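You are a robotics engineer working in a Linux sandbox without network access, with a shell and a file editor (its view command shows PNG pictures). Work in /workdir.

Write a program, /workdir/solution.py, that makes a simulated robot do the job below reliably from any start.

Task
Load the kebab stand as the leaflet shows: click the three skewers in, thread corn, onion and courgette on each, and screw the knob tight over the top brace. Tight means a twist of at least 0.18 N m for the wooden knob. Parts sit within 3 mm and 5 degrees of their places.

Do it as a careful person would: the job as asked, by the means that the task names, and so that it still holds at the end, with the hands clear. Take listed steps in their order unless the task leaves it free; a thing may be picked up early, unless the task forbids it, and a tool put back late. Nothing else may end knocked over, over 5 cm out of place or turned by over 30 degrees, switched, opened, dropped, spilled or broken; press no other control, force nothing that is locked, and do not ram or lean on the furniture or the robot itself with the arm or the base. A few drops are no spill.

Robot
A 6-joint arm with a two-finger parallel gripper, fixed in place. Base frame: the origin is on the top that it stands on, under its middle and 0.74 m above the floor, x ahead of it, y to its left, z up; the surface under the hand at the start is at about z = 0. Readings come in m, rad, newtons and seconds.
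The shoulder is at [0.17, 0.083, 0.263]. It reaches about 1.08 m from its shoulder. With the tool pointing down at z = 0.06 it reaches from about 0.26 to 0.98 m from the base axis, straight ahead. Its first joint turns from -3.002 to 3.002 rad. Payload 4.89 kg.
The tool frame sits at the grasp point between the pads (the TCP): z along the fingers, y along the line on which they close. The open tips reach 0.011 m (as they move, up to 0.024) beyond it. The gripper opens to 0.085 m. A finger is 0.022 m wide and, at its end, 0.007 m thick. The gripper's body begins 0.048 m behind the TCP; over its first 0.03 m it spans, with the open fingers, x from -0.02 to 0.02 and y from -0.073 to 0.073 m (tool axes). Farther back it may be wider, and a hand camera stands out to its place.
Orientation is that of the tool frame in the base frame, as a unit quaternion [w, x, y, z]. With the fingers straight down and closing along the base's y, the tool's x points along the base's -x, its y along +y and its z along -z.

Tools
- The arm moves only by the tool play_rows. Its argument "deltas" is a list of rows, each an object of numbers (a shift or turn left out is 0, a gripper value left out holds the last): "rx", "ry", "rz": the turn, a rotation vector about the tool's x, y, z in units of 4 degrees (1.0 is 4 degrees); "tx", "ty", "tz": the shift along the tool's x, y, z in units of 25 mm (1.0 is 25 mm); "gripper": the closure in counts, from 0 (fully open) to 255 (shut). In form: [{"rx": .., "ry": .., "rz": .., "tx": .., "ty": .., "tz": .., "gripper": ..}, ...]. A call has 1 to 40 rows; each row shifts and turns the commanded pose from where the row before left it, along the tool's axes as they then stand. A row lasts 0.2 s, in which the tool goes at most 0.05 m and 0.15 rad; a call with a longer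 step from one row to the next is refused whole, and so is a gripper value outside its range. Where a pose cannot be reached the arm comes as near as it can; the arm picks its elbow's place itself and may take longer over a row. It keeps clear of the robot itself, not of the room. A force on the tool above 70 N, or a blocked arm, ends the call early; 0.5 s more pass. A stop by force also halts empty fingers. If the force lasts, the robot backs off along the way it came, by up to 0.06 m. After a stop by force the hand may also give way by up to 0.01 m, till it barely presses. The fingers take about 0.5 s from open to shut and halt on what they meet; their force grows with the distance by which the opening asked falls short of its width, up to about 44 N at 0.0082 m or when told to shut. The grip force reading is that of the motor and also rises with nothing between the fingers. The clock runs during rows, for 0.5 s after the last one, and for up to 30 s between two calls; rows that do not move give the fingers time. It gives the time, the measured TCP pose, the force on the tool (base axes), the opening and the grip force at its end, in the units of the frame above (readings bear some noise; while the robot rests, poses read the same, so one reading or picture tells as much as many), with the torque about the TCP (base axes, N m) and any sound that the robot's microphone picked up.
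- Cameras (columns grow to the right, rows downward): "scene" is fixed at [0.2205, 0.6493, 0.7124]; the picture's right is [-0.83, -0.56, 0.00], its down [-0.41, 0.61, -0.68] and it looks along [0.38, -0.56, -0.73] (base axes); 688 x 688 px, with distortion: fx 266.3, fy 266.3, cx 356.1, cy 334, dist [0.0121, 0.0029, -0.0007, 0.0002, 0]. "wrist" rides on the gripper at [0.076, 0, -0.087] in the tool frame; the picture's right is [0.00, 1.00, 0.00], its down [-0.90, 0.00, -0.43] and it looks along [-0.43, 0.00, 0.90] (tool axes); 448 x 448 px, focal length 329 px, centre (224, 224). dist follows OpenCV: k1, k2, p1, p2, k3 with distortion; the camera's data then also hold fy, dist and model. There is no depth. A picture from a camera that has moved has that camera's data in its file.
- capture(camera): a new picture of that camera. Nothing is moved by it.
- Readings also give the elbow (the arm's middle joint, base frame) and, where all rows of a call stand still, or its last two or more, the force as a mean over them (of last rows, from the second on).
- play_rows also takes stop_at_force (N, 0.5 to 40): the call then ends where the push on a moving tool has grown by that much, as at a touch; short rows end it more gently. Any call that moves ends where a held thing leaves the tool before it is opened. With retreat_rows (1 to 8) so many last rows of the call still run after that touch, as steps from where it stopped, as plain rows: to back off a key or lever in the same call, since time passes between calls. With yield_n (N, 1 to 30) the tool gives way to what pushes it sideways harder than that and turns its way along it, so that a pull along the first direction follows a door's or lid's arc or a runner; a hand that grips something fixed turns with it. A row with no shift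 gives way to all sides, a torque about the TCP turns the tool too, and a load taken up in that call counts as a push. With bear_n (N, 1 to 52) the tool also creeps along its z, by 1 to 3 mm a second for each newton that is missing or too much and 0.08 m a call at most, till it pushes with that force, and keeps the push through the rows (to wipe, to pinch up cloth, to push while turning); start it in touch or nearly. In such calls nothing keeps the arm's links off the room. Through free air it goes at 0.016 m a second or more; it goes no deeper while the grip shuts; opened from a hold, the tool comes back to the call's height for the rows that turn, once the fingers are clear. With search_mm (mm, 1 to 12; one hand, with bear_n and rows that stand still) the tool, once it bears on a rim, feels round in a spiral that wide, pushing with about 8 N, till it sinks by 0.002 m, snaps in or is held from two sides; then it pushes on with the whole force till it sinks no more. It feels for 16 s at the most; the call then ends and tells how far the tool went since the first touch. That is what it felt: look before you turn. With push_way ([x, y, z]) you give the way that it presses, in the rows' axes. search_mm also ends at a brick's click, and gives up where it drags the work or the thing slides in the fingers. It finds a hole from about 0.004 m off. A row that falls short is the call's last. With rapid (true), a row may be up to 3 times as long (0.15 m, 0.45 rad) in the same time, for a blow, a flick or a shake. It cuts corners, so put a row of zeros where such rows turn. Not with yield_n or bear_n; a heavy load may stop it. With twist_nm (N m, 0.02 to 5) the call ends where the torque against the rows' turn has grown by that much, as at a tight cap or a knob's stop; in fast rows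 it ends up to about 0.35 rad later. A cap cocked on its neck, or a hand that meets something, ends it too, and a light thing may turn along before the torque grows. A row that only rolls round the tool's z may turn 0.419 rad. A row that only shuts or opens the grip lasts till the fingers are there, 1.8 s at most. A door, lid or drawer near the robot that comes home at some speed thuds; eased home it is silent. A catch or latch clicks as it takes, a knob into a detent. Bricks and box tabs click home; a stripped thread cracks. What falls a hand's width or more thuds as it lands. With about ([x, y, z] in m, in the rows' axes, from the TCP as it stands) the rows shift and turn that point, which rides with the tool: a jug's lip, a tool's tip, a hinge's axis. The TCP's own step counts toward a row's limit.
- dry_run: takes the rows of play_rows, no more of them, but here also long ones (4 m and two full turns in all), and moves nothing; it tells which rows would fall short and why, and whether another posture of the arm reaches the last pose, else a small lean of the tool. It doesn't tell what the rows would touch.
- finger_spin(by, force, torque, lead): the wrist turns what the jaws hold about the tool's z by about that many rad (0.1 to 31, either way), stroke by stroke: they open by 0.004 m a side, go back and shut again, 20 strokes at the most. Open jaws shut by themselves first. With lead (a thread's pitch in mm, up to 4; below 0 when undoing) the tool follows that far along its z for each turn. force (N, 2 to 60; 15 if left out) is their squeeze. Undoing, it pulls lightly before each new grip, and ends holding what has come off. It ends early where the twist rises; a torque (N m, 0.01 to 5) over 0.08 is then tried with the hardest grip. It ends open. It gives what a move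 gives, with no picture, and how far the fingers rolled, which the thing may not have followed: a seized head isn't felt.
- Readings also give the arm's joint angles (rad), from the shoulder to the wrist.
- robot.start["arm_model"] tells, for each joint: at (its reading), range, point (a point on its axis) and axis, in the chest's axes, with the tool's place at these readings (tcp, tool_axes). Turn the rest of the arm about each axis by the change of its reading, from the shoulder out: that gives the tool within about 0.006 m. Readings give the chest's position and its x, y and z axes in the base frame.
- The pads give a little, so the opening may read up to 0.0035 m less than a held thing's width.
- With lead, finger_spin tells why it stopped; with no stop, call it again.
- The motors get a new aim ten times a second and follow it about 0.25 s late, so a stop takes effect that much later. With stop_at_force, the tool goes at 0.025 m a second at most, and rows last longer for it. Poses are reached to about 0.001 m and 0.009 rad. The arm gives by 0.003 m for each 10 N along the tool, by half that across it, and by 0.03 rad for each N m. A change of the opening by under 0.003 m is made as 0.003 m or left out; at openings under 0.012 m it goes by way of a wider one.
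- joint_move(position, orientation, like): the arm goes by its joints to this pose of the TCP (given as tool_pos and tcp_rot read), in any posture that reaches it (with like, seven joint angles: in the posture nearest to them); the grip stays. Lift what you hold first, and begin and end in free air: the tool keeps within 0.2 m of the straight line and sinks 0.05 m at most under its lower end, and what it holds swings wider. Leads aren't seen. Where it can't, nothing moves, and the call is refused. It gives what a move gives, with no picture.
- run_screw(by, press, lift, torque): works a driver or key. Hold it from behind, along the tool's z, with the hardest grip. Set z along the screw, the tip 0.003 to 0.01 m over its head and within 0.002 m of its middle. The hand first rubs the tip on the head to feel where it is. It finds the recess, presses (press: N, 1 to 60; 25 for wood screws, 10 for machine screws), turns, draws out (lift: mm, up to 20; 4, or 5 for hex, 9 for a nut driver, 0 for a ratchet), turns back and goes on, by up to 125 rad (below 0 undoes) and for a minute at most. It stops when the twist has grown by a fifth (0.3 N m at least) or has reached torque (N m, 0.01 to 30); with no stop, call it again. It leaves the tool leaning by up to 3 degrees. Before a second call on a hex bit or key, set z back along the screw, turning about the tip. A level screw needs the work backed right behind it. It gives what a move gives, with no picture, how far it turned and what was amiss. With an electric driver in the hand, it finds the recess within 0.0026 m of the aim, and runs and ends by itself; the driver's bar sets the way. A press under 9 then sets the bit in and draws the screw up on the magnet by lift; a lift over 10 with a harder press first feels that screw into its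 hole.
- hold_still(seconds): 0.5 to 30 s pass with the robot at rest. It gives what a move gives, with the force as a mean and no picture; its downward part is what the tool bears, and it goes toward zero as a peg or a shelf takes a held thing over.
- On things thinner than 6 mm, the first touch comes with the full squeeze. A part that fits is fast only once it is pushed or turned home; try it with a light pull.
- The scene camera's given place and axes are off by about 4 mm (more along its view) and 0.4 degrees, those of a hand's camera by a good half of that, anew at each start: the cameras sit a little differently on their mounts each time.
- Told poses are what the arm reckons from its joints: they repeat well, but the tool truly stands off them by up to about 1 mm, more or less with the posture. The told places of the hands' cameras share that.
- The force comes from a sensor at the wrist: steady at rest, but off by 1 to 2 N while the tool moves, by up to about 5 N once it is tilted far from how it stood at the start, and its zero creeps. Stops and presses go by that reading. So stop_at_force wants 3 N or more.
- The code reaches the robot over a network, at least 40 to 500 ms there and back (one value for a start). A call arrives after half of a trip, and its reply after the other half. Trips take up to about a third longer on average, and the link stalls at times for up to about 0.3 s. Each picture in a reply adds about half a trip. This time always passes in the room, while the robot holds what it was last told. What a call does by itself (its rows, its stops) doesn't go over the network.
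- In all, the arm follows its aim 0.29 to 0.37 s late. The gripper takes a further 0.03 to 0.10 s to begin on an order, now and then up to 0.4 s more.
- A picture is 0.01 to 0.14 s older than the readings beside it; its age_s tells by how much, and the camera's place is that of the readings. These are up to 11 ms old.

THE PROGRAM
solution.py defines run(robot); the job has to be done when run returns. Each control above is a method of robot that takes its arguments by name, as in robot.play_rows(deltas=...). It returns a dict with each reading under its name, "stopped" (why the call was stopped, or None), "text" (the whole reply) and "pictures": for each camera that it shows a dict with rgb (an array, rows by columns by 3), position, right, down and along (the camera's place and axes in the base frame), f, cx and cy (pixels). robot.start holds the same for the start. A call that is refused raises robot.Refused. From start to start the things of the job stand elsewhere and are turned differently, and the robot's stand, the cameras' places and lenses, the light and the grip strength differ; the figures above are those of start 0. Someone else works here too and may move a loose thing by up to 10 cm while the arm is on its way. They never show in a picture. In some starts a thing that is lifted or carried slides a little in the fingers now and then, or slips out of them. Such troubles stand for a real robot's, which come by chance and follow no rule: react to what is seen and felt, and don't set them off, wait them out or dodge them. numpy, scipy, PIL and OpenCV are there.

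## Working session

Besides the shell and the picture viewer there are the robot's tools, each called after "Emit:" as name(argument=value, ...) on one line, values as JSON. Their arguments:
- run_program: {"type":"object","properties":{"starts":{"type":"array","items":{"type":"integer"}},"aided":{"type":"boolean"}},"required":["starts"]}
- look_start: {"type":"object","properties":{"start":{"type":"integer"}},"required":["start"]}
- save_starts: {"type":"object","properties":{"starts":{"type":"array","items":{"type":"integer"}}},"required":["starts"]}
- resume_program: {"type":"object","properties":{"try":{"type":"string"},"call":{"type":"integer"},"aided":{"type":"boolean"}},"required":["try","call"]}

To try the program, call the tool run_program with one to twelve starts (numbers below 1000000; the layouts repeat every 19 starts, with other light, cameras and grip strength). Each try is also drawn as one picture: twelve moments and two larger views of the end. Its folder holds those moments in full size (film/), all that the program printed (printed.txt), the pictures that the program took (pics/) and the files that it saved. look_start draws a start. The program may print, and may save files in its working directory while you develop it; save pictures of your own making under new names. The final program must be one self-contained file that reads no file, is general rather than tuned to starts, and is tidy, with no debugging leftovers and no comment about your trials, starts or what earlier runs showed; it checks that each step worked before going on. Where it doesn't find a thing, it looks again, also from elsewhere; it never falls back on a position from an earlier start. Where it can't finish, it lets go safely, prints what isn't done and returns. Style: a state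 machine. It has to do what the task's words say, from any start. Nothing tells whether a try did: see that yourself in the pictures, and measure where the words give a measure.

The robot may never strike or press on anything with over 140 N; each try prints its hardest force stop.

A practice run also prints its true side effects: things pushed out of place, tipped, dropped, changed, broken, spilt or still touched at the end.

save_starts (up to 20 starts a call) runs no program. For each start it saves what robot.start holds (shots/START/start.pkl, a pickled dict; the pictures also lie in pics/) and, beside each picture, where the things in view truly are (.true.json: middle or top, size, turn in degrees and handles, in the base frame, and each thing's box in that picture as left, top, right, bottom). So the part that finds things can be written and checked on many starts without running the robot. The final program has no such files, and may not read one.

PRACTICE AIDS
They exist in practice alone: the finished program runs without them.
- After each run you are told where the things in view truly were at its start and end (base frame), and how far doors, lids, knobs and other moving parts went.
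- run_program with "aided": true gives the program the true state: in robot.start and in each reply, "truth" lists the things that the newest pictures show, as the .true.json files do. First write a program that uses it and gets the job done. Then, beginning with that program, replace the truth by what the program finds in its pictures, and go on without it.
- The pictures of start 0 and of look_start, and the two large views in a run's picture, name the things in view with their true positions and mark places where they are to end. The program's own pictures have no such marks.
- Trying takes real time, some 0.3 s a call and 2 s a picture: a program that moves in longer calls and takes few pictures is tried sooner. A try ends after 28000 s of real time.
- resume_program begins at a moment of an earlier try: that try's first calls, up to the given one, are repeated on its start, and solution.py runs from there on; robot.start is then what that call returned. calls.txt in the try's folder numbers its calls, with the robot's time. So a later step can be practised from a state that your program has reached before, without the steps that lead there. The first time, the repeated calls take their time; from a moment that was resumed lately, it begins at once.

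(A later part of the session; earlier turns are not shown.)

View /workdir/dev/l.png

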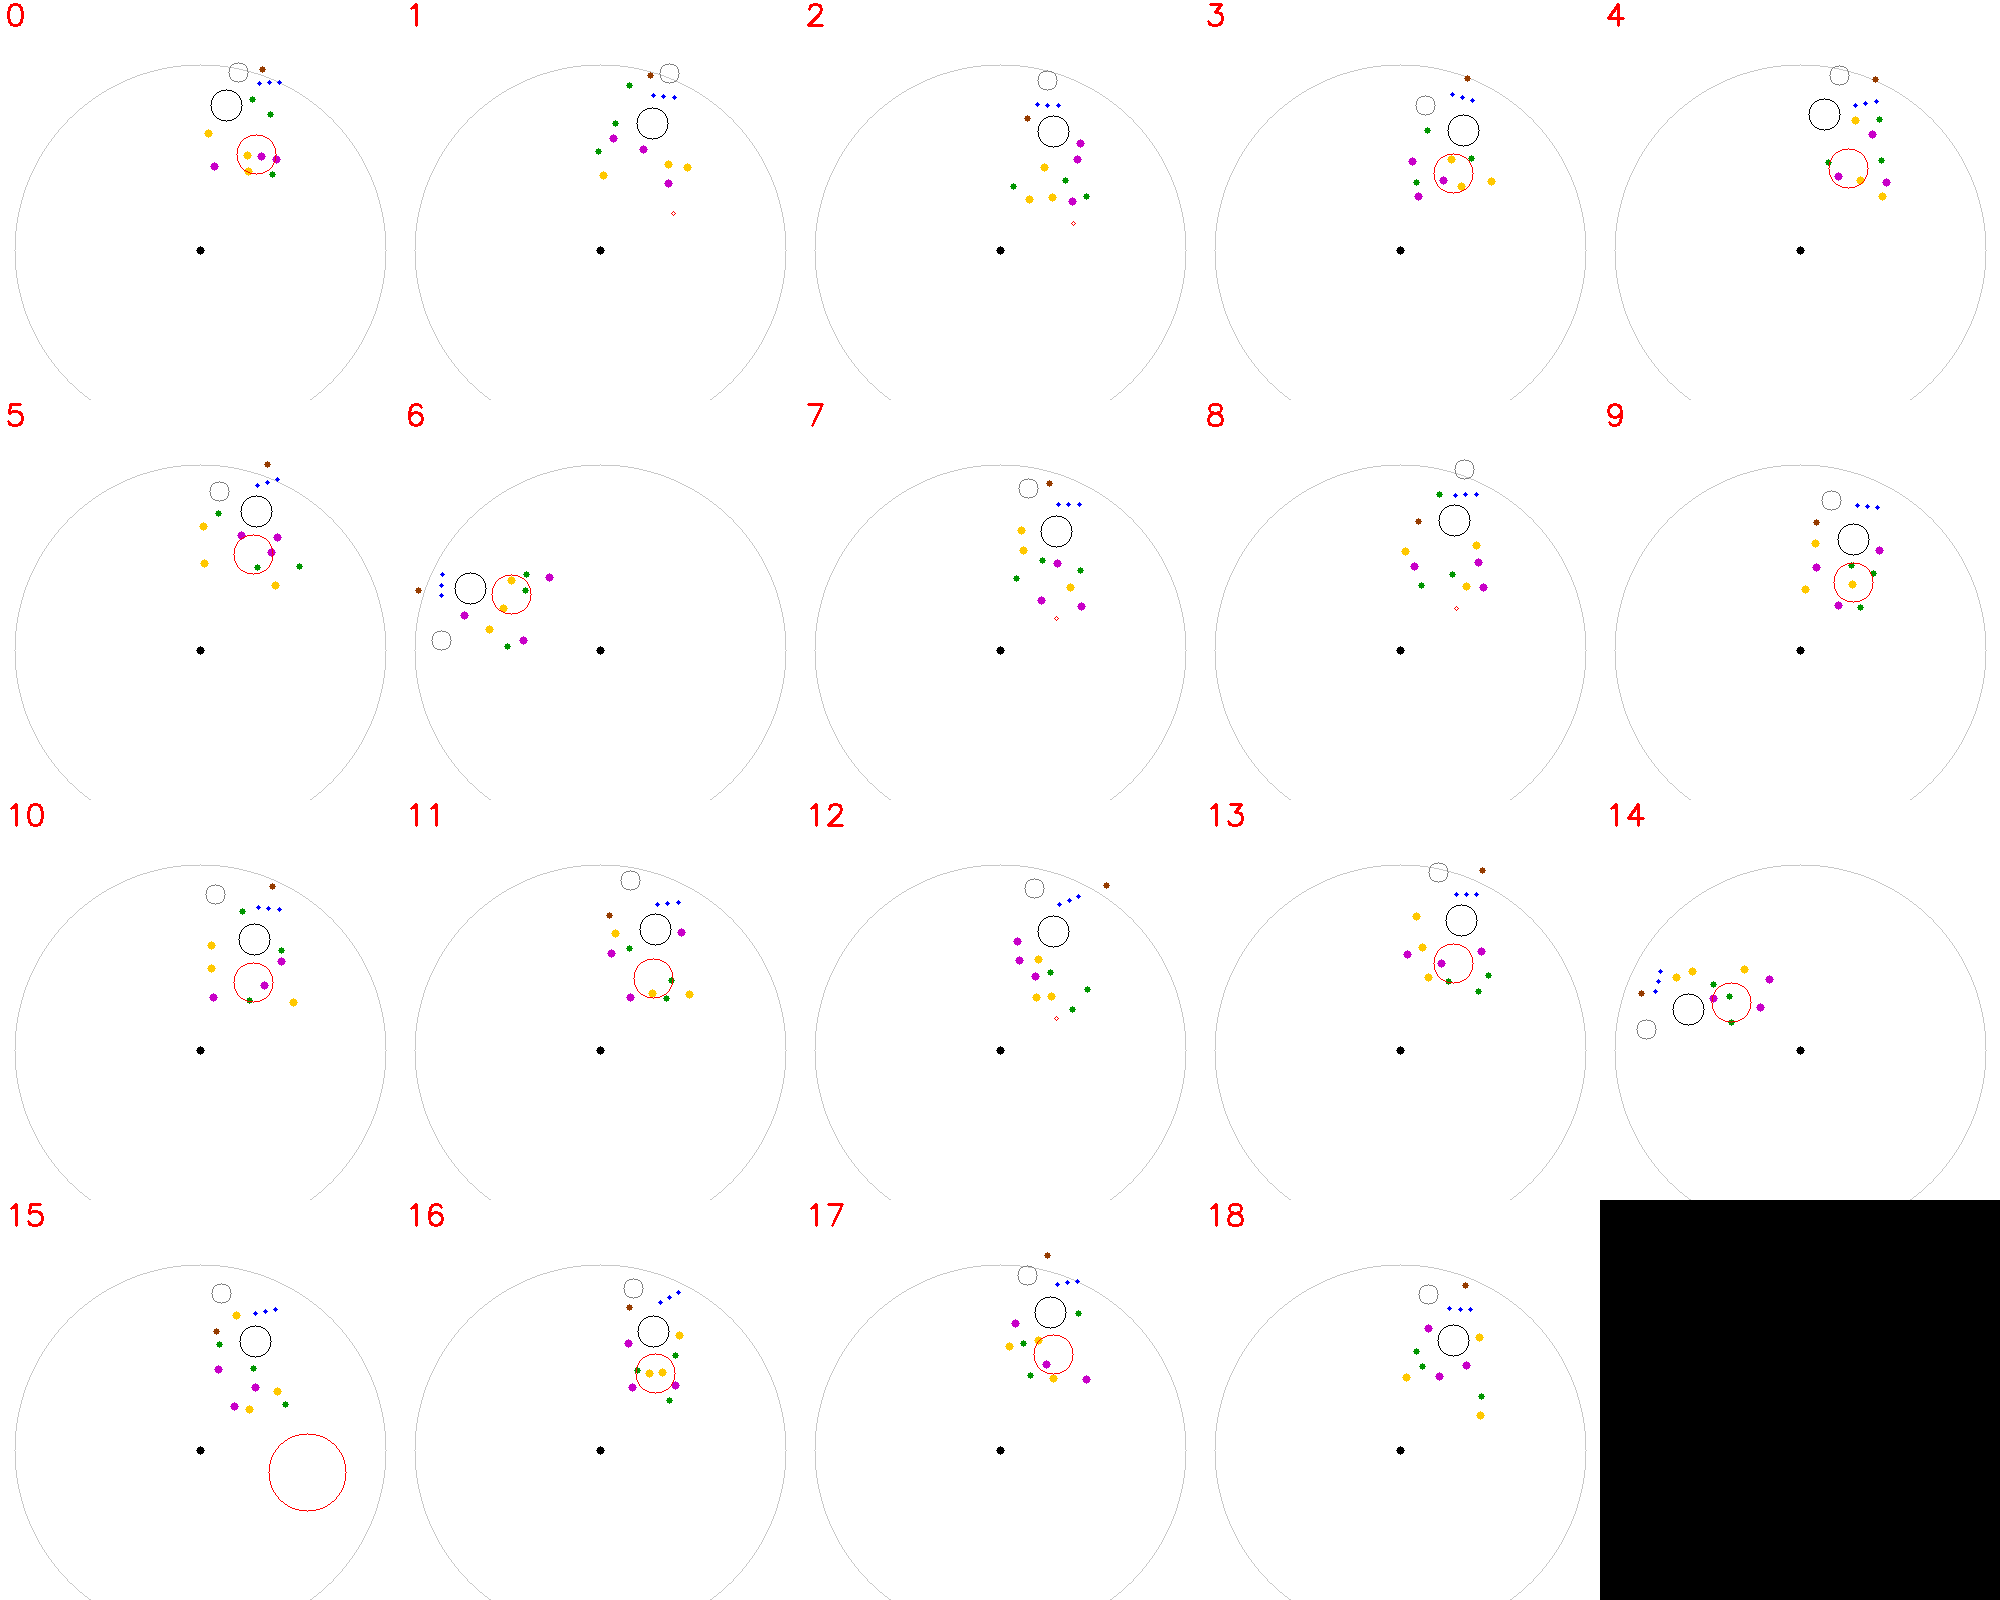

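```bash
cd /workdir && cat > dev/base.py <<'E'
import numpy as np, cv2, time, pickle
from scipy.spatial.transform import Rotation as Rot
def quat_R(q): return Rot.from_quat([q[1],q[2],q[3],q[0]]).as_matrix()
def R_quat(R):
    x,y,z,w=Rot.from_matrix(R).as_quat(); return [float(w),float(x),float(y),float(z)]
def Rz(a): return Rot.from_euler('z',a).as_matrix()
DOWN=np.diag([-1.,1,-1])
def rows_to(p0,R0,p1,R1,step=0.045,turn=0.14,grip=None):
    rv=Rot.from_matrix(R0.T@R1).as_rotvec()
    n=int(max(1,np.ceil(np.linalg.norm(p1-p0)/step),np.ceil(np.linalg.norm(rv)/turn)))
    out=[];R=R0
    for i in range(n):
        t=R.T@(p1-p0)/n/0.025; r=rv/n/np.radians(4)
        row=dict(tx=t[0],ty=t[1],tz=t[2],rx=r[0],ry=r[1],rz=r[2])
        row={k:float(v) for k,v in row.items()}
        if grip is not None: row['gripper']=grip
        out.append(row); R=R@Rot.from_rotvec(rv/n).as_matrix()
    return out
class A:
    def __init__(s,robot):
        s.r=robot; s.last=robot.start; s.log=[]
    @property
    def p(s): return np.array(s.last['tool_pos'])
    @property
    def R(s): return quat_R(s.last['tcp_rot'])
    def play(s,rows,**k):
        for i in range(0,len(rows),40):
            s.last=s.r.play_rows(deltas=rows[i:i+40],**k)
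        return s.last
    def go(s,p,R,step=0.045,grip=None,**k):
        r=s.play(rows_to(s.p,s.R,np.array(p,float),R,step=step,grip=grip),**k)
        print('go',np.round(p,4),'err mm',np.round((s.p-p)*1e3,1),'rot',np.round(Rot.from_matrix(R.T@s.R).as_rotvec(),4),r['stopped'],list(r['pictures']),'F',r['ft_force'],'t',r['t'])
        return r
    def snap(s,name,cam='wrist'):
        r=s.r.capture(camera=cam)
        pic=r['pictures'][cam]
        pickle.dump(dict(pic=dict(pic),p=s.p,R=s.R,truth=r.get('truth')),open(name+'.pkl','wb'))
        cv2.imwrite(name+'.png',pic['rgb'][...,::-1])
        return r
CAM_P=np.array([0.076,0,-0.087]); CAM_A=np.array([-0.4305,0,0.9026])
def look_pose(target,dist,heading,pitch):
    """camera looks along heading, pitched down by pitch (rad); camera rides below the tool"""
    R=Rz(heading)@Rot.from_euler('y',-(np.pi/2-pitch-np.arctan2(.4305,.9026))).as_matrix()@DOWN
    c=np.array(target)-dist*(R@CAM_A)
    return c-R@CAM_P,R
E
cat > dev/e1.py <<'E'
def run(robot):
    a=A(robot)
    print(robot.start.keys()); print([m for m in dir(robot) if not m.startswith('_')])
    t0=time.time()
    a.go([0.62,-0.2,0.33],DOWN); print(a.last['text']); print(time.time()-t0)
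    p,R=look_pose([0.66,-0.57,0.15],0.42,-np.pi/2,np.radians(45))
    a.go(p,R); r=a.snap('leaf0'); print(r['text'], r.keys())
    i=1
    for z,y in ((0.22,-0.62),(0.09,-0.54)):
      for x in (0.77,0.66,0.55):
        p,R=look_pose([x,y,z],0.24,-np.pi/2,np.radians(42))
        a.go(p,R); a.snap(f'leaf{i}'); i+=1
    a.go([0.62,-0.2,0.33],DOWN)
    print(time.time()-t0)
E
cat dev/base.py dev/e1.py > solution.py
```

```text
(no output)
```

Emit:
run_program(starts=[1], aided=true)

```text
start 1: the program ran to its end; ended at 22 s after 16 calls; force stops 0; side effects: none; picture: runs/003_start1/film.png
truly, at the start (base frame, m): kebab stand middle [0.665, -0.276, 0.078], turned 180.0 degrees; corn wheel middle [0.45, -0.36, 0.023], turned 45.0 degrees; corn wheel middle [0.393, -0.018, 0.015], turned 108.0 degrees; corn wheel middle [0.433, -0.459, 0.015], turned -114.0 degrees; onion slice middle [0.53, -0.228, 0.02], turned 162.0 degrees; onion slice middle [0.585, -0.07, 0.012], turned -67.0 degrees; onion slice middle [0.349, -0.359, 0.02], turned -162.0 degrees; courgette slice middle [0.521, 0.008, 0.014], turned -142.0 degrees; courgette slice middle [0.867, -0.153, 0.014], turned 59.0 degrees; courgette slice middle [0.665, -0.081, 0.014], turned -24.0 degrees; top brace middle [0.93, -0.364, 0.009], turned 4.0 degrees; steel skewer middle [0.811, -0.28, 0.078], turned 177.0 degrees; steel skewer middle [0.808, -0.335, 0.078], turned 177.0 degrees; steel skewer middle [0.805, -0.39, 0.078], turned 177.0 degrees; wooden knob middle [0.919, -0.267, 0.016], turned -121.0 degrees; knurled nut middle [0.19, -0.385, 0.008], turned -180.0 degrees
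truly, at the end (base frame, m): kebab stand middle [0.665, -0.276, 0.078], turned 180.0 degrees; corn wheel middle [0.45, -0.36, 0.023], turned 45.0 degrees; corn wheel middle [0.393, -0.018, 0.015], turned 108.0 degrees; corn wheel middle [0.433, -0.459, 0.015], turned -114.0 degrees; onion slice middle [0.53, -0.228, 0.02], turned 162.0 degrees; onion slice middle [0.585, -0.07, 0.012], turned -67.0 degrees; onion slice middle [0.349, -0.359, 0.02], turned -162.0 degrees; courgette slice middle [0.521, 0.008, 0.014], turned -142.0 degrees; courgette slice middle [0.867, -0.153, 0.014], turned 59.0 degrees; courgette slice middle [0.665, -0.081, 0.014], turned -24.0 degrees; top brace middle [0.93, -0.364, 0.009], turned 4.0 degrees; steel skewer middle [0.811, -0.28, 0.078], turned 177.0 degrees; steel skewer middle [0.808, -0.335, 0.078], turned 177.0 degrees; steel skewer middle [0.805, -0.39, 0.078], turned 177.0 degrees; wooden knob middle [0.919, -0.267, 0.016], turned -121.0 degrees; vegetable board middle [0.453, -0.28, 0.004], turned -180.0 degrees
dict_keys(['stopped', 'text', 't', 'tool_pos', 'tcp_rot', 'ft_force', 'ft_torque', 'finger_gap', 'finger_force', 'joint angles', 'elbow', 'chest position', 'chest axes', 'truth', 'pictures', 'arm_model'])
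['Refused', 'start']
go [ 0.62 -0.2   0.33] err mm [ 0.9 -0.1 -0.5] rot [0.    0.002 0.   ] None [] F [0.5, -0.6, 0.0] t 2.6
t: 2.6
tool_pos: [0.6209, -0.2001, 0.3295]
tcp_rot: [-0.001, 0.0, 1.0, 0.0]
ft_force: [0.5, -0.6, 0.0]
ft_torque: [0.06, 0.07, 0.0]
finger_gap: 0.0851
finger_force: 0.1
joint angles: [-0.569, 0.243, 0.0, 1.595, 1.838, 1.573, -0.569]
elbow: [0.15, -0.0491, 0.676]
joints allow a turn about the tool's z of: [3.491, -2.443]
chest position: [0.0001, -0.0001, 0.2631]
chest axes: [[1.0, 0.0001, 0.0], [-0.0001, 1.0, 0.0], [0.0, 0.0, 1.0]]
1.2470195293426514
go [ 0.66   -0.3737  0.3903] err mm [-0.6 -0.1 -0. ] rot [ 0.0012  0.0005 -0.0016] None [] F [-0.2, -0.7, 1.3] t 5.8
taken dict_keys(['stopped', 'text', 'taken', 'truth', 'pictures'])
go [ 0.77   -0.5452  0.3293] err mm [-0.6 -0.7  0.3] rot [0.0017 0.0013 0.0011] None [] F [-0.5, -0.8, 1.3] t 8.0
go [ 0.66   -0.5452  0.3293] err mm [ 0.1  1.1 -0. ] rot [-0.0025 -0.0029  0.0019] None [] F [-0.2, -1.0, 1.5] t 9.8
go [ 0.55   -0.5452  0.3293] err mm [ 0.1 -0.4  0.4] rot [-0.0039 -0.0043  0.0022] None [] F [-0.1, -1.1, 1.7] t 11.4
go [ 0.77   -0.4652  0.1993] err mm [-0.9  0.5 -0. ] rot [ 0.0019  0.0026 -0.0047] None [] F [-0.4, -1.0, 1.3] t 14.6
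go [ 0.66   -0.4652  0.1993] err mm [ 0.6  0.1 -1.1] rot [ 0.0008 -0.0001  0.0042] None [] F [-0.2, -0.9, 1.3] t 17.0
go [ 0.55   -0.4652  0.1993] err mm [-0.8  0.4  0.3] rot [-0.0025 -0.0001  0.0019] None [] F [0.1, -1.3, 1.3] t 18.7
go [ 0.62 -0.2   0.33] err mm [0.6 0.  0.1] rot [-0.006  0.002 -0.004] None [] F [0.0, -0.2, -0.3] t 22.3
20.429397344589233
```

```bash
cd /workdir && ls -R runs/003_start1 | head -60; cat runs/003_start1/calls.txt | head; python3 - <<'E'
import cv2,numpy as np,glob
d=glob.glob('/workdir/runs/003_start1/**/leaf0.png',recursive=True)[0][:-9]
im=[cv2.imread(d+f'leaf{i}.png') for i in range(7)]
im=[cv2.resize(cv2.rotate(i,cv2.ROTATE_180),None,fx=1.5,fy=1.5,interpolation=cv2.INTER_CUBIC) for i in im]
cv2.imwrite('/workdir/dev/v.png',np.vstack([np.hstack(im[1:4]),np.hstack(im[4:7])]))
cv2.imwrite('/workdir/dev/v0.png',im[0])
E
```

```text
runs/003_start1:
calls.txt
film
film.png
leaf0.pkl
leaf0.png
leaf1.pkl
leaf1.png
leaf2.pkl
leaf2.png
leaf3.pkl
leaf3.png
leaf4.pkl
leaf4.png
leaf5.pkl
leaf5.png
leaf6.pkl
leaf6.png
pics
printed.txt
solution.py

runs/003_start1/film:
00_0s.png
01_0s.png
02_6s.png
03_6s.png
04_11s.png
05_11s.png
06_17s.png
07_17s.png
08_22s.png
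09_22s.png
10_22s.png
11_22s.png

runs/003_start1/pics:
000_scene.json
000_scene.png
000_wrist.json
000_wrist.png
004_wrist.json
004_wrist.png
006_wrist.json
006_wrist.png
008_wrist.json
008_wrist.png
011_wrist.json
011_wrist.png
013_wrist.json
013_wrist.png
016_wrist.json
016_wrist.png
018_wrist.json
018_wrist.png
1 2.6 s play_rows
2 5.8 s play_rows
3 6.0 s capture
4 8.0 s play_rows
5 8.2 s capture
6 9.8 s play_rows
7 10.0 s capture
8 11.4 s play_rows
9 11.7 s capture
10 14.6 s play_rows
```

View /workdir/dev/v.png

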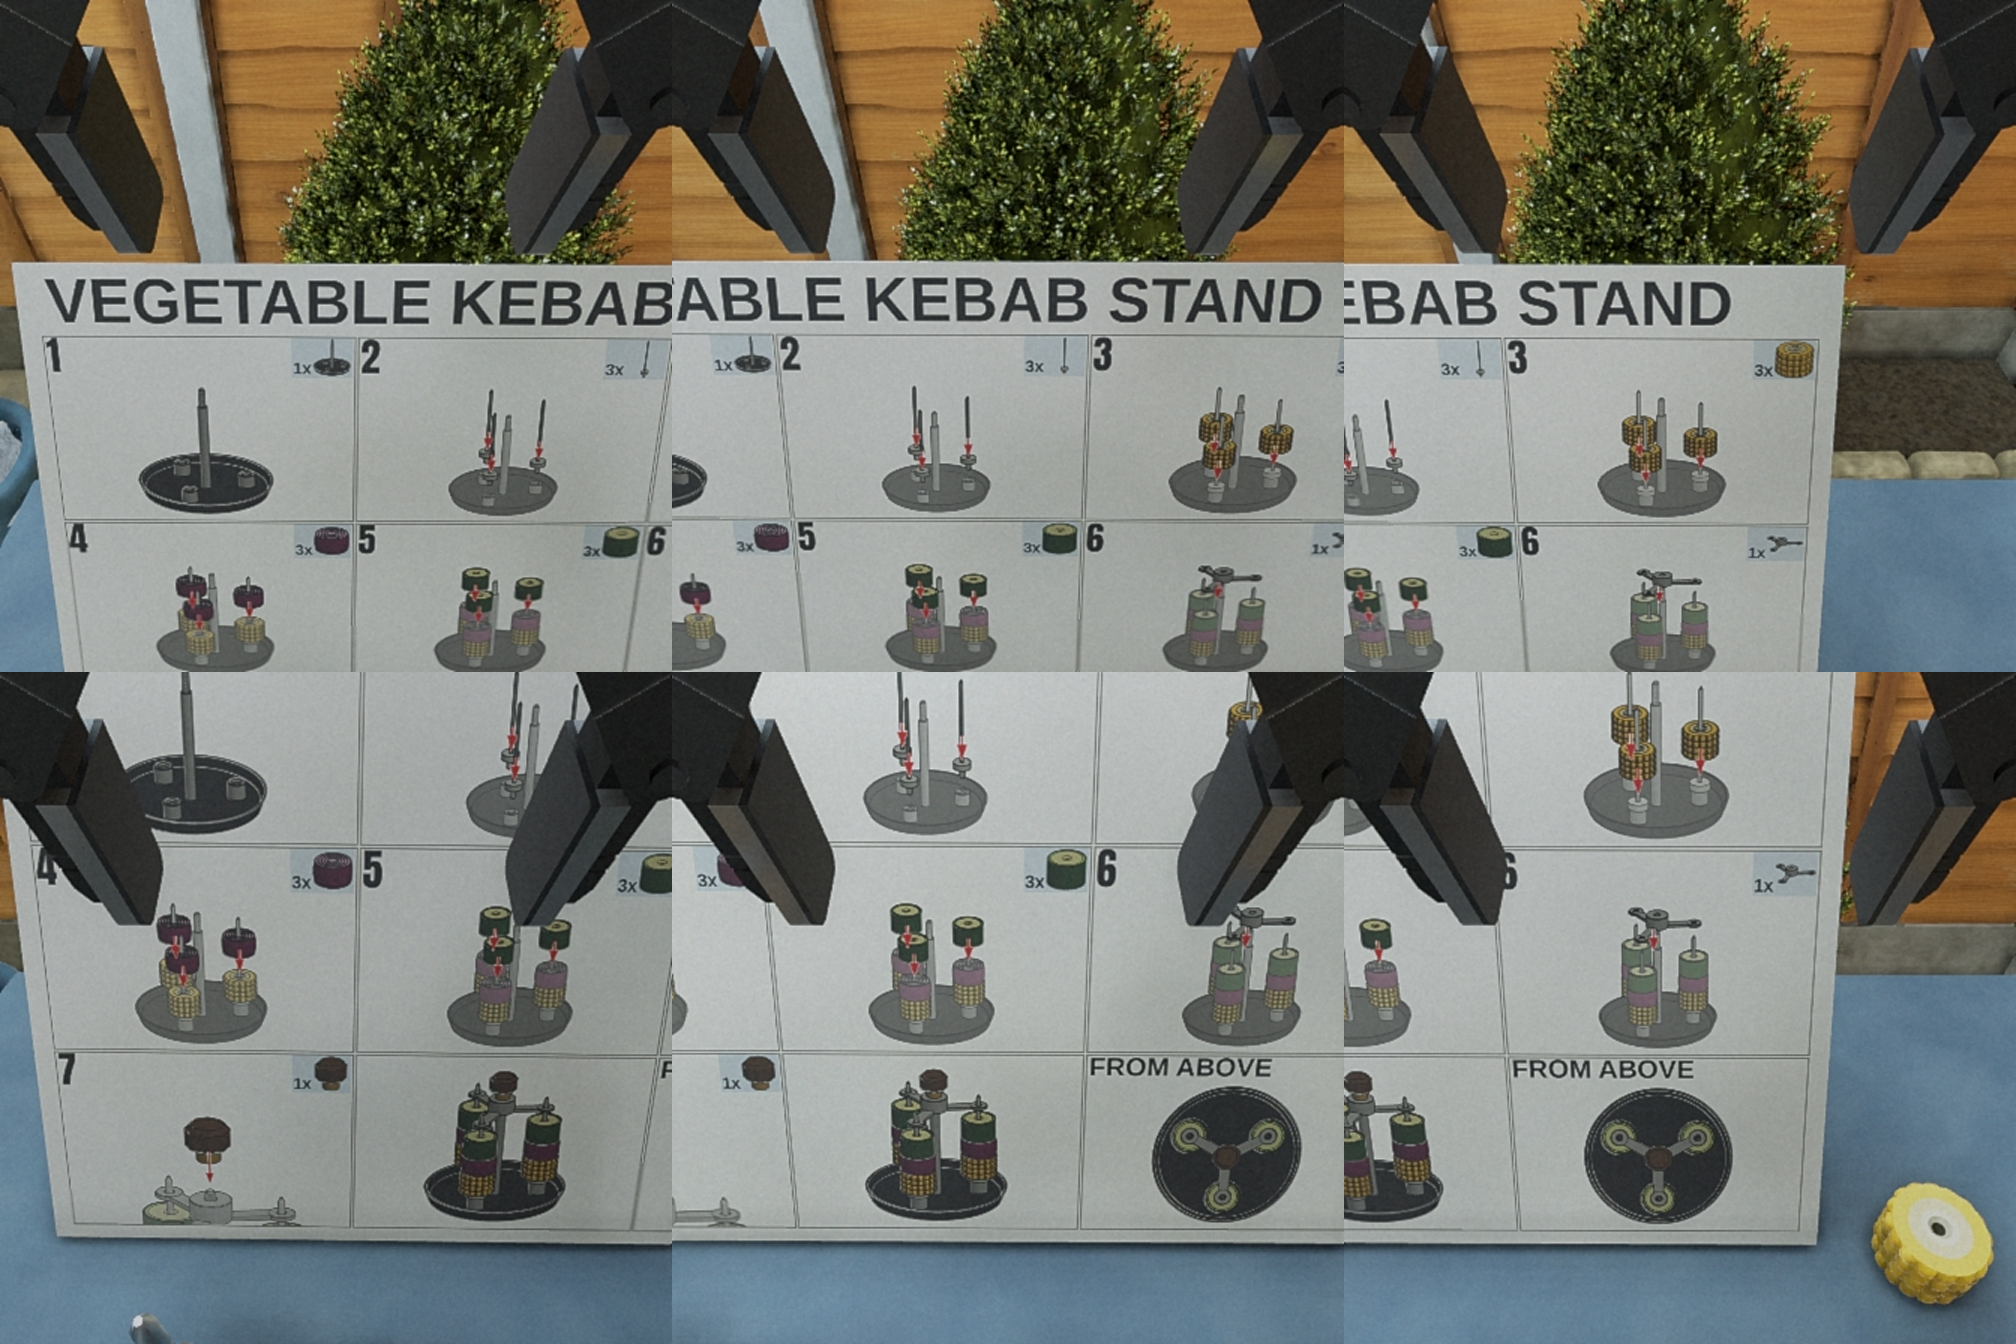

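```bash
cd /workdir && cat > dev/e2.py <<'E'
def run(robot):
    a=A(robot)
    T={}
    for t in robot.start['truth']['things'] if isinstance(robot.start['truth'],dict) else robot.start['truth']:
        T.setdefault(t['name'],[]).append(t)
    print(T['top brace'])
    st=np.array(T['kebab stand'][0]['centre']); br=np.array(T['top brace'][0]['centre']); kn=np.array(T['wooden knob'][0]['centre'])
    sk=sorted([np.array(t['centre']) for t in T['steel skewer']],key=lambda c:-c[1])
    def view(name,t,d,h,pitch):
        p,R=look_pose(t,d,np.radians(h),np.radians(pitch))
        a.go(p,R); a.snap(name)
    a.go([0.55,-0.1,0.33],DOWN)
    view('c0',[st[0],st[1],0.02],0.27,-90,64.5)
    view('c1',[st[0],st[1],0.08],0.24,-90,28)
    view('c2',[st[0],st[1],0.145],0.11,-90,28)
    view('c3',[sk[0][0],sk[0][1],0.08],0.22,-70,28)
    view('c4',[sk[0][0],sk[0][1],0.14],0.10,-70,28)
    view('c5',[br[0],br[1],0.01],0.18,-70,35)
    view('c6',[br[0],br[1],0.01],0.17,-50,64.5)
    view('c7',[kn[0],kn[1],0.015],0.125,-50,64.5)
    view('c8',[kn[0],kn[1],0.015],0.14,-90,35)
    a.go([0.55,-0.1,0.33],DOWN)
E
cat dev/base.py dev/e2.py > solution.py
cat > dev/mont.py <<'E'
import cv2,numpy as np,sys,glob
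# mont.py out cols scale rot files...
out,cols,sc,rot=sys.argv[1],int(sys.argv[2]),float(sys.argv[3]),int(sys.argv[4])
ims=[]
for f in sys.argv[5:]:
    i=cv2.imread(f)
    if rot: i=cv2.rotate(i,cv2.ROTATE_180)
    i=cv2.resize(i,None,fx=sc,fy=sc,interpolation=cv2.INTER_CUBIC if sc>1 else cv2.INTER_AREA)
    if ims: i=cv2.resize(i,ims[0].shape[1::-1])
    cv2.putText(i,f.split('/')[-1][:-4],(3,14),0,0.5,(0,0,255),1)
    ims.append(i)
while len(ims)%cols: ims.append(ims[0]*0)
cv2.imwrite(out,np.vstack([np.hstack(ims[i:i+cols]) for i in range(0,len(ims),cols)]))
E
```

```text
(no output)
```

Emit:
run_program(starts=[9], aided=true)

```text
start 9: the program ran to its end; ended at 29 s after 20 calls; force stops 0; side effects: none; picture: runs/004_start9/film.png
truly, at the start (base frame, m): kebab stand middle [0.581, -0.28, 0.078], turned 177.0 degrees; corn wheel middle [0.343, -0.275, 0.023], turned 149.0 degrees; corn wheel middle [0.32, -0.027, 0.015], turned -129.0 degrees; corn wheel middle [0.563, -0.084, 0.015], turned -54.0 degrees; onion slice middle [0.236, -0.2, 0.018], turned 62.0 degrees; onion slice middle [0.525, -0.421, 0.012], turned -25.0 degrees; onion slice middle [0.434, -0.087, 0.012], turned 64.0 degrees; courgette slice middle [0.226, -0.32, 0.018], turned 123.0 degrees; courgette slice middle [0.447, -0.272, 0.022], turned -116.0 degrees; courgette slice middle [0.403, -0.387, 0.022], turned -138.0 degrees; top brace middle [0.788, -0.166, 0.009], turned 39.0 degrees; steel skewer middle [0.76, -0.3, 0.078], turned 176.0 degrees; steel skewer middle [0.756, -0.354, 0.078], turned 176.0 degrees; steel skewer middle [0.752, -0.409, 0.078], turned 176.0 degrees; wooden knob middle [0.67, -0.089, 0.016], turned 89.0 degrees; vegetable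 board middle [0.353, -0.28, 0.004], turned 180.0 degrees
truly, at the end (base frame, m): kebab stand middle [0.589, -0.279, 0.078], turned 176.0 degrees; corn wheel middle [0.343, -0.275, 0.023], turned 149.0 degrees; corn wheel middle [0.32, -0.027, 0.015], turned -129.0 degrees; corn wheel middle [0.563, -0.084, 0.015], turned -54.0 degrees; onion slice middle [0.236, -0.2, 0.018], turned 62.0 degrees; onion slice middle [0.525, -0.421, 0.012], turned -25.0 degrees; onion slice middle [0.434, -0.087, 0.012], turned 64.0 degrees; courgette slice middle [0.226, -0.32, 0.018], turned 123.0 degrees; courgette slice middle [0.447, -0.272, 0.022], turned -116.0 degrees; courgette slice middle [0.403, -0.387, 0.022], turned -138.0 degrees; top brace middle [0.84, -0.186, 0.009], turned 39.0 degrees; steel skewer middle [0.76, -0.3, 0.078], turned 176.0 degrees; steel skewer middle [0.756, -0.354, 0.078], turned 176.0 degrees; steel skewer middle [0.752, -0.409, 0.078], turned 176.0 degrees; wooden knob middle [0.67, -0.089, 0.016], turned 89.0 degrees; vegetable board middle [0.353, -0.28, 0.004], turned 180.0 degrees
[{'name': 'top brace', 'centre': [0.788, -0.166, 0.009], 'size': [0.113, 0.099, 0.018], 'yaw': 39.0, 'tilt': 0, 'foot_top_z': [0.0, 0.018]}]
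go [ 0.55 -0.1   0.33] err mm [-0.2  0.4  0.4] rot [0.004 0.002 0.   ] None [] F [-0.7, -1.1, 0.3] t 1.6
go [ 0.581  -0.2398  0.1767] err mm [-0.2 -0.1 -0.4] rot [-0.0057  0.0057 -0.0028] None [] F [-0.5, -0.9, 0.0] t 4.8
go [ 0.581  -0.1809  0.1679] err mm [0.7 0.4 1. ] rot [ 0.0058 -0.0015 -0.0004] None [] F [-0.3, -0.3, 0.9] t 7.2
go [ 0.581  -0.2957  0.1719] err mm [ 0.4  0.3 -1. ] rot [0.0022 0.003  0.0022] None [] F [-0.6, 0.0, 1.6] t 10.0
go [ 0.7322 -0.2235  0.1586] err mm [-0.2  2.3 -0.5] rot [-0.0001  0.0003 -0.0042] None [] F [0.0, -0.7, 1.8] t 12.3
go [ 0.7684 -0.3231  0.1622] err mm [-0.8 -1.5  0.4] rot [-0.0047  0.0015 -0.0039] None [] F [-0.3, -0.6, 2.7] t 14.3
go [ 0.7748 -0.1299  0.0749] err mm [ 1.2 -1.6 -0.3] rot [-0.003  -0.0055  0.0044] None [] F [-0.4, -0.7, 1.9] t 17.5
go [ 0.7898 -0.1682  0.0764] err mm [ 0.5  1.2 -0.5] rot [ 0.0063 -0.0007  0.001 ] None [] F [-0.8, -0.5, 0.5] t 20.7
go [ 0.6843 -0.106   0.0408] err mm [-0.1  0.6  0.6] rot [-0.0081  0.0016  0.001 ] None [] F [-0.5, -0.8, 0.3] t 22.7
go [ 0.67   -0.0833  0.057 ] err mm [ 1.1  0.5 -0.1] rot [ 0.    -0.006  0.   ] None [] F [0.2, -0.2, 0.8] t 25.4
go [ 0.55 -0.1   0.33] err mm [ 0.3 -1.2  1. ] rot [-0.006 -0.002  0.004] None [] F [-0.3, -0.6, -0.1] t 29.2
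```

```bash
cd /workdir && python3 dev/mont.py dev/v.png 3 1.45 1 runs/004_start9/c?.png
```

```text
(no output)
```

View /workdir/dev/v.png

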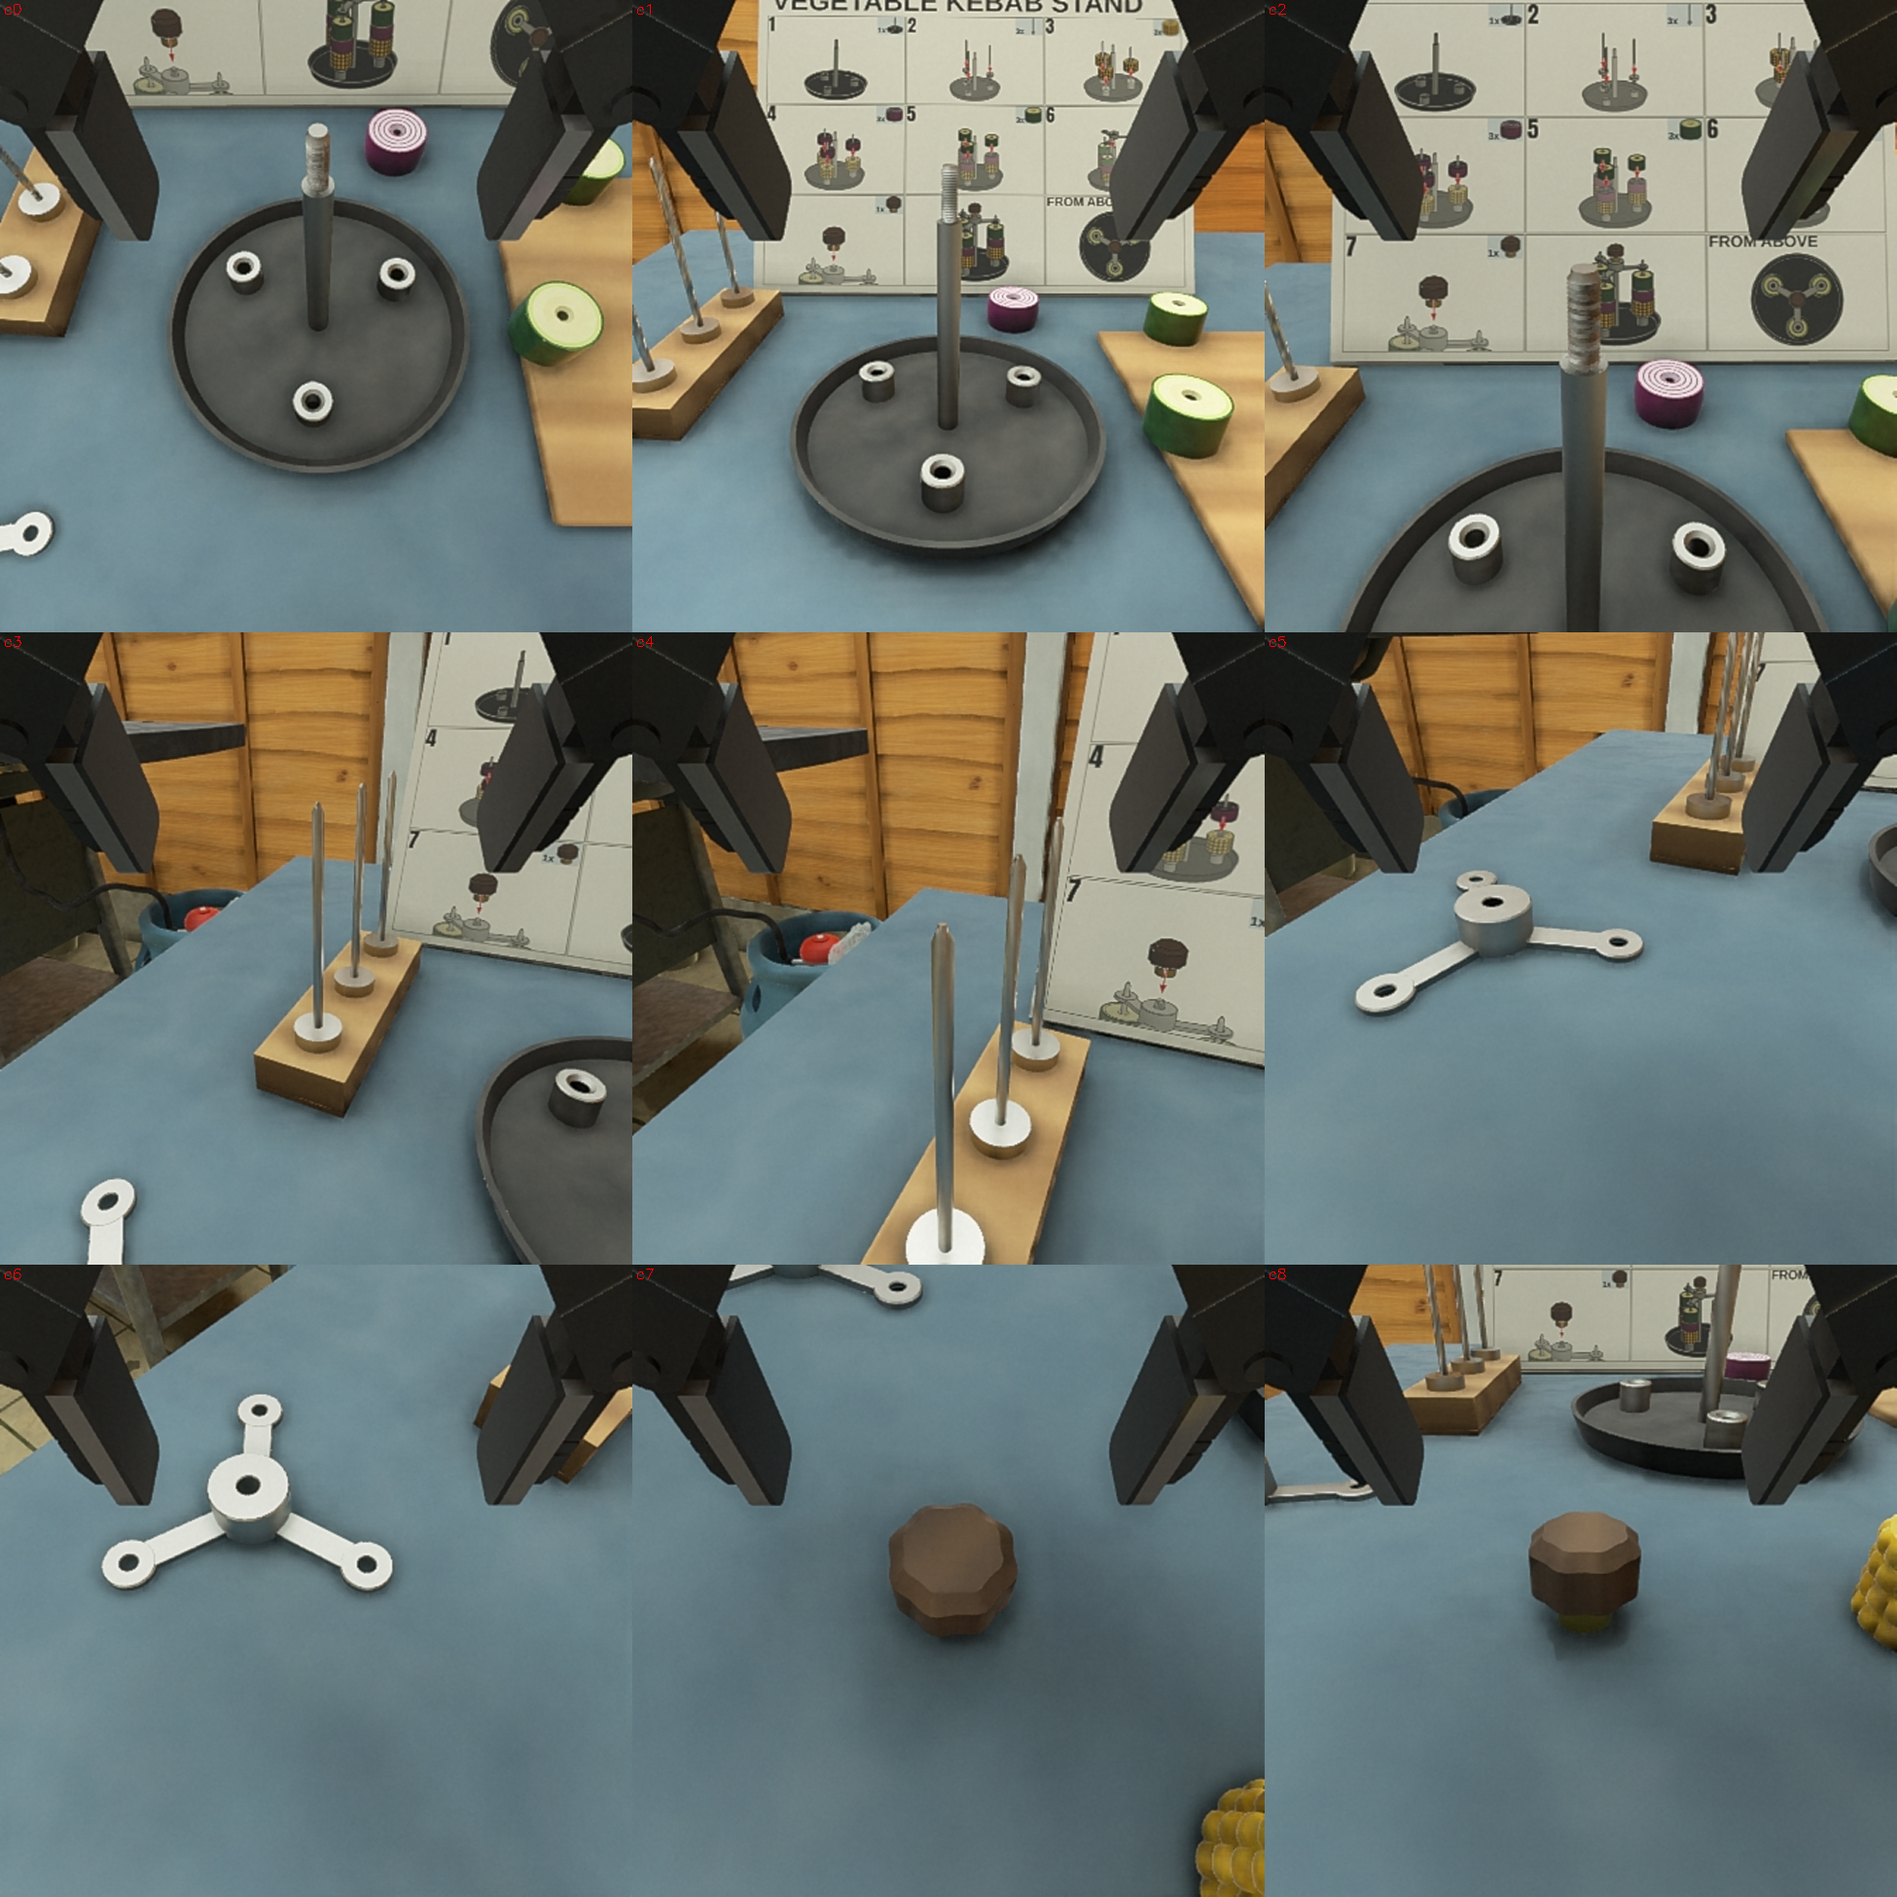

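```bash
cd /workdir && python3 - <<'E'
import json, numpy as np, collections
S=collections.defaultdict(collections.Counter)
for s in range(19):
    T={}
    for c in ('scene','wrist'):
        for t in json.load(open(f'/workdir/shots/{s}/pics/000_{c}.true.json'))['things']:
            T[(t['name'],tuple(t['centre']))]=t
    for t in T.values():
        S[t['name']][tuple(t['size'])]+=1
        if t['tilt'] or (t['foot_top_z'][0] not in (0,0.008,0.009)) : print(s,t['name'],t['centre'],t['tilt'],t['foot_top_z'])
for k,v in S.items(): print(k,dict(v))
E
cat > dev/geo.py <<'E'
import pickle,numpy as np,cv2
def load(f): return pickle.load(open(f,'rb'))
def ray(pic,u,v):
    d=np.array(pic['along'])+np.array(pic['right'])*(u-pic['cx'])/pic['f']+np.array(pic['down'])*(v-pic['cy'])/pic['f']
    return np.array(pic['position']),d/np.linalg.norm(d)
def tri(rs):
    A=sum(np.eye(3)-np.outer(d,d) for o,d in rs); b=sum((np.eye(3)-np.outer(d,d))@o for o,d in rs)
    x=np.linalg.solve(A,b); return x,[np.linalg.norm(np.cross(x-o,d)) for o,d in rs]
def proj(pic,P):
    d=P-np.array(pic['position']); z=d@pic['along']
    return np.stack([pic['cx']+pic['f']*(d@pic['right'])/z,pic['cy']+pic['f']*(d@pic['down'])/z],-1)
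def plane(pic,o,ex,ey,w,h,res):
    X,Y=np.meshgrid((np.arange(w)-w/2)*res,(np.arange(h)-h/2)*res)
    P=np.array(o)+X[...,None]*np.array(ex)+Y[...,None]*np.array(ey)
    uv=proj(pic,P).astype(np.float32)
    return cv2.remap(pic['rgb'][...,::-1].copy(),uv[...,0],uv[...,1],cv2.INTER_CUBIC)
def elev(pic,xy,z0,z1,w,res=0.0002):
    h=np.array([*(np.array(xy)-pic['position'][:2]),0]); h/=np.linalg.norm(h); ex=np.cross(h,[0,0,1])
    H=int((z1-z0)/res); im=plane(pic,[*xy,(z0+z1)/2],ex,[0,0,-1],int(w/res),H,res)
    for z in np.arange(np.ceil(z0*200)/200,z1,0.005):
        v=int(round((z1-z)/res)); cv2.line(im,(0,v),(12,v),(0,0,255),1); cv2.putText(im,f'{z*1000:.0f}',(14,v+4),0,0.35,(0,0,255),1)
    for x in np.arange(-w/2,w/2,0.005):
        u=int(round((x+w/2)/res)); cv2.line(im,(u,0),(u,10),(0,0,255),1)
    return im
E
python3 - <<'E'
import sys; sys.path.insert(0,'/workdir/dev')
from geo import *
P=[load(f'/workdir/runs/004_start9/c{i}.pkl')['pic'] for i in range(9)]
print(P[0].keys())
def px(i,x,y):
    x=x/644*448-(i%3)*448; y=y/644*448-(i//3)*448
    return ray(P[i],447.5-x,447.5-y)
for n,l in dict(sL=[(0,248,271),(1,892,378),(2,1501,545)],sR=[(0,404,277),(1,1042,384),(2,1730,554)],sF=[(0,318,409),(1,960,479)],top=[(0,323,133),(1,967,170),(2,1612,274)],sh=[(0,323,190),(1,966,227),(2,1613,373)],tip=[(3,324,817),(4,960,941)],hub=[(5,1520,918),(6,252,1513)],e1=[(5,1410,1010),(6,131,1592)],e2=[(5,1648,960),(6,374,1594)],col=[(3,324,1047),(4,962,1272)]).items():
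    x,e=tri([px(*a) for a in l]); print(n,x.round(4),np.round(np.array(e)*1e3,1))
ims=[elev(P[1],(0.5815,-0.28),0,0.17,0.05),elev(P[2],(0.5815,-0.28),0,0.17,0.05),elev(P[3],(0.76,-0.30),0,0.17,0.05),elev(P[4],(0.76,-0.30),0,0.17,0.05),elev(P[8],(0.67,-0.089),0,0.17,0.05),elev(P[5],(0.84,-0.186),0,0.17,0.05)]
cv2.imwrite('/workdir/dev/v.png',np.hstack(ims))
E
```

```text
2 corn wheel [0.278, -0.274, 0.02] 13 [-0.001, 0.04]
2 onion slice [0.474, -0.406, 0.017] 14 [-0.002, 0.036]
5 onion slice [0.59, -0.406, 0.017] 15 [0.0, 0.034]
8 corn wheel [0.336, -0.349, 0.021] 16 [-0.002, 0.044]
8 corn wheel [0.552, -0.403, 0.021] 16 [0.0, 0.041]
8 onion slice [0.462, -0.411, 0.016] 12 [-0.002, 0.034]
9 onion slice [0.236, -0.2, 0.018] 17 [-0.002, 0.038]
9 courgette slice [0.226, -0.32, 0.018] 12 [-0.002, 0.037]
11 onion slice [0.276, -0.161, 0.019] 20 [-0.003, 0.04]
12 corn wheel [0.281, -0.269, 0.02] 14 [-0.002, 0.042]
12 corn wheel [0.274, -0.191, 0.019] 11 [-0.002, 0.04]
13 corn wheel [0.379, -0.15, 0.019] 13 [-0.002, 0.041]
15 corn wheel [0.308, -0.406, 0.02] 14 [-0.001, 0.041]
15 onion slice [0.228, -0.182, 0.016] 12 [-0.001, 0.034]
16 onion slice [0.329, -0.172, 0.018] 17 [-0.002, 0.038]
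17 corn wheel [0.376, -0.283, 0.019] 12 [0.0, 0.038]
17 courgette slice [0.393, -0.162, 0.019] 18 [-0.002, 0.041]
kebab stand {(0.176, 0.176, 0.156): 19}
corn wheel {(0.045, 0.043, 0.03): 57}
onion slice {(0.044, 0.042, 0.024): 57}
courgette slice {(0.042, 0.04, 0.027): 57}
top brace {(0.113, 0.099, 0.018): 19}
steel skewer {(0.025, 0.025, 0.137): 57}
wooden knob {(0.032, 0.032, 0.031): 19}
vegetable board {(0.215, 0.225, 0.008): 12}
knurled nut {(0.025, 0.025, 0.016): 2}
pork sausage {(0.023, 0.106, 0.023): 3}
leaflet {(0.42, 0.193, 0.265): 1}
dict_keys(['position', 'right', 'down', 'along', 'f', 'cx', 'cy', 'age_s', 'rgb'])
sL [ 0.6267 -0.3088  0.0251] [0.3 0.3 0.1]
sR [ 0.5347 -0.3056  0.0233] [0.3 0.2 0.5]
sF [ 0.5847 -0.2263  0.0261] [0.2 0.2]
top [ 0.5819 -0.2804  0.1546] [0.2 0.3 0.4]
sh [ 0.5819 -0.2793  0.1292] [0.1 0.2 0.3]
tip [ 0.7615 -0.3011  0.1456] [0. 0.]
hub [ 0.8321 -0.1752  0.0185] [0.2 0.2]
e1 [ 0.8512 -0.1261  0.0035] [0.2 0.2]
e2 [ 0.7802 -0.1845  0.0037] [0.2 0.2]
col [ 0.761  -0.2995  0.0306] [0.1 0.1]
```

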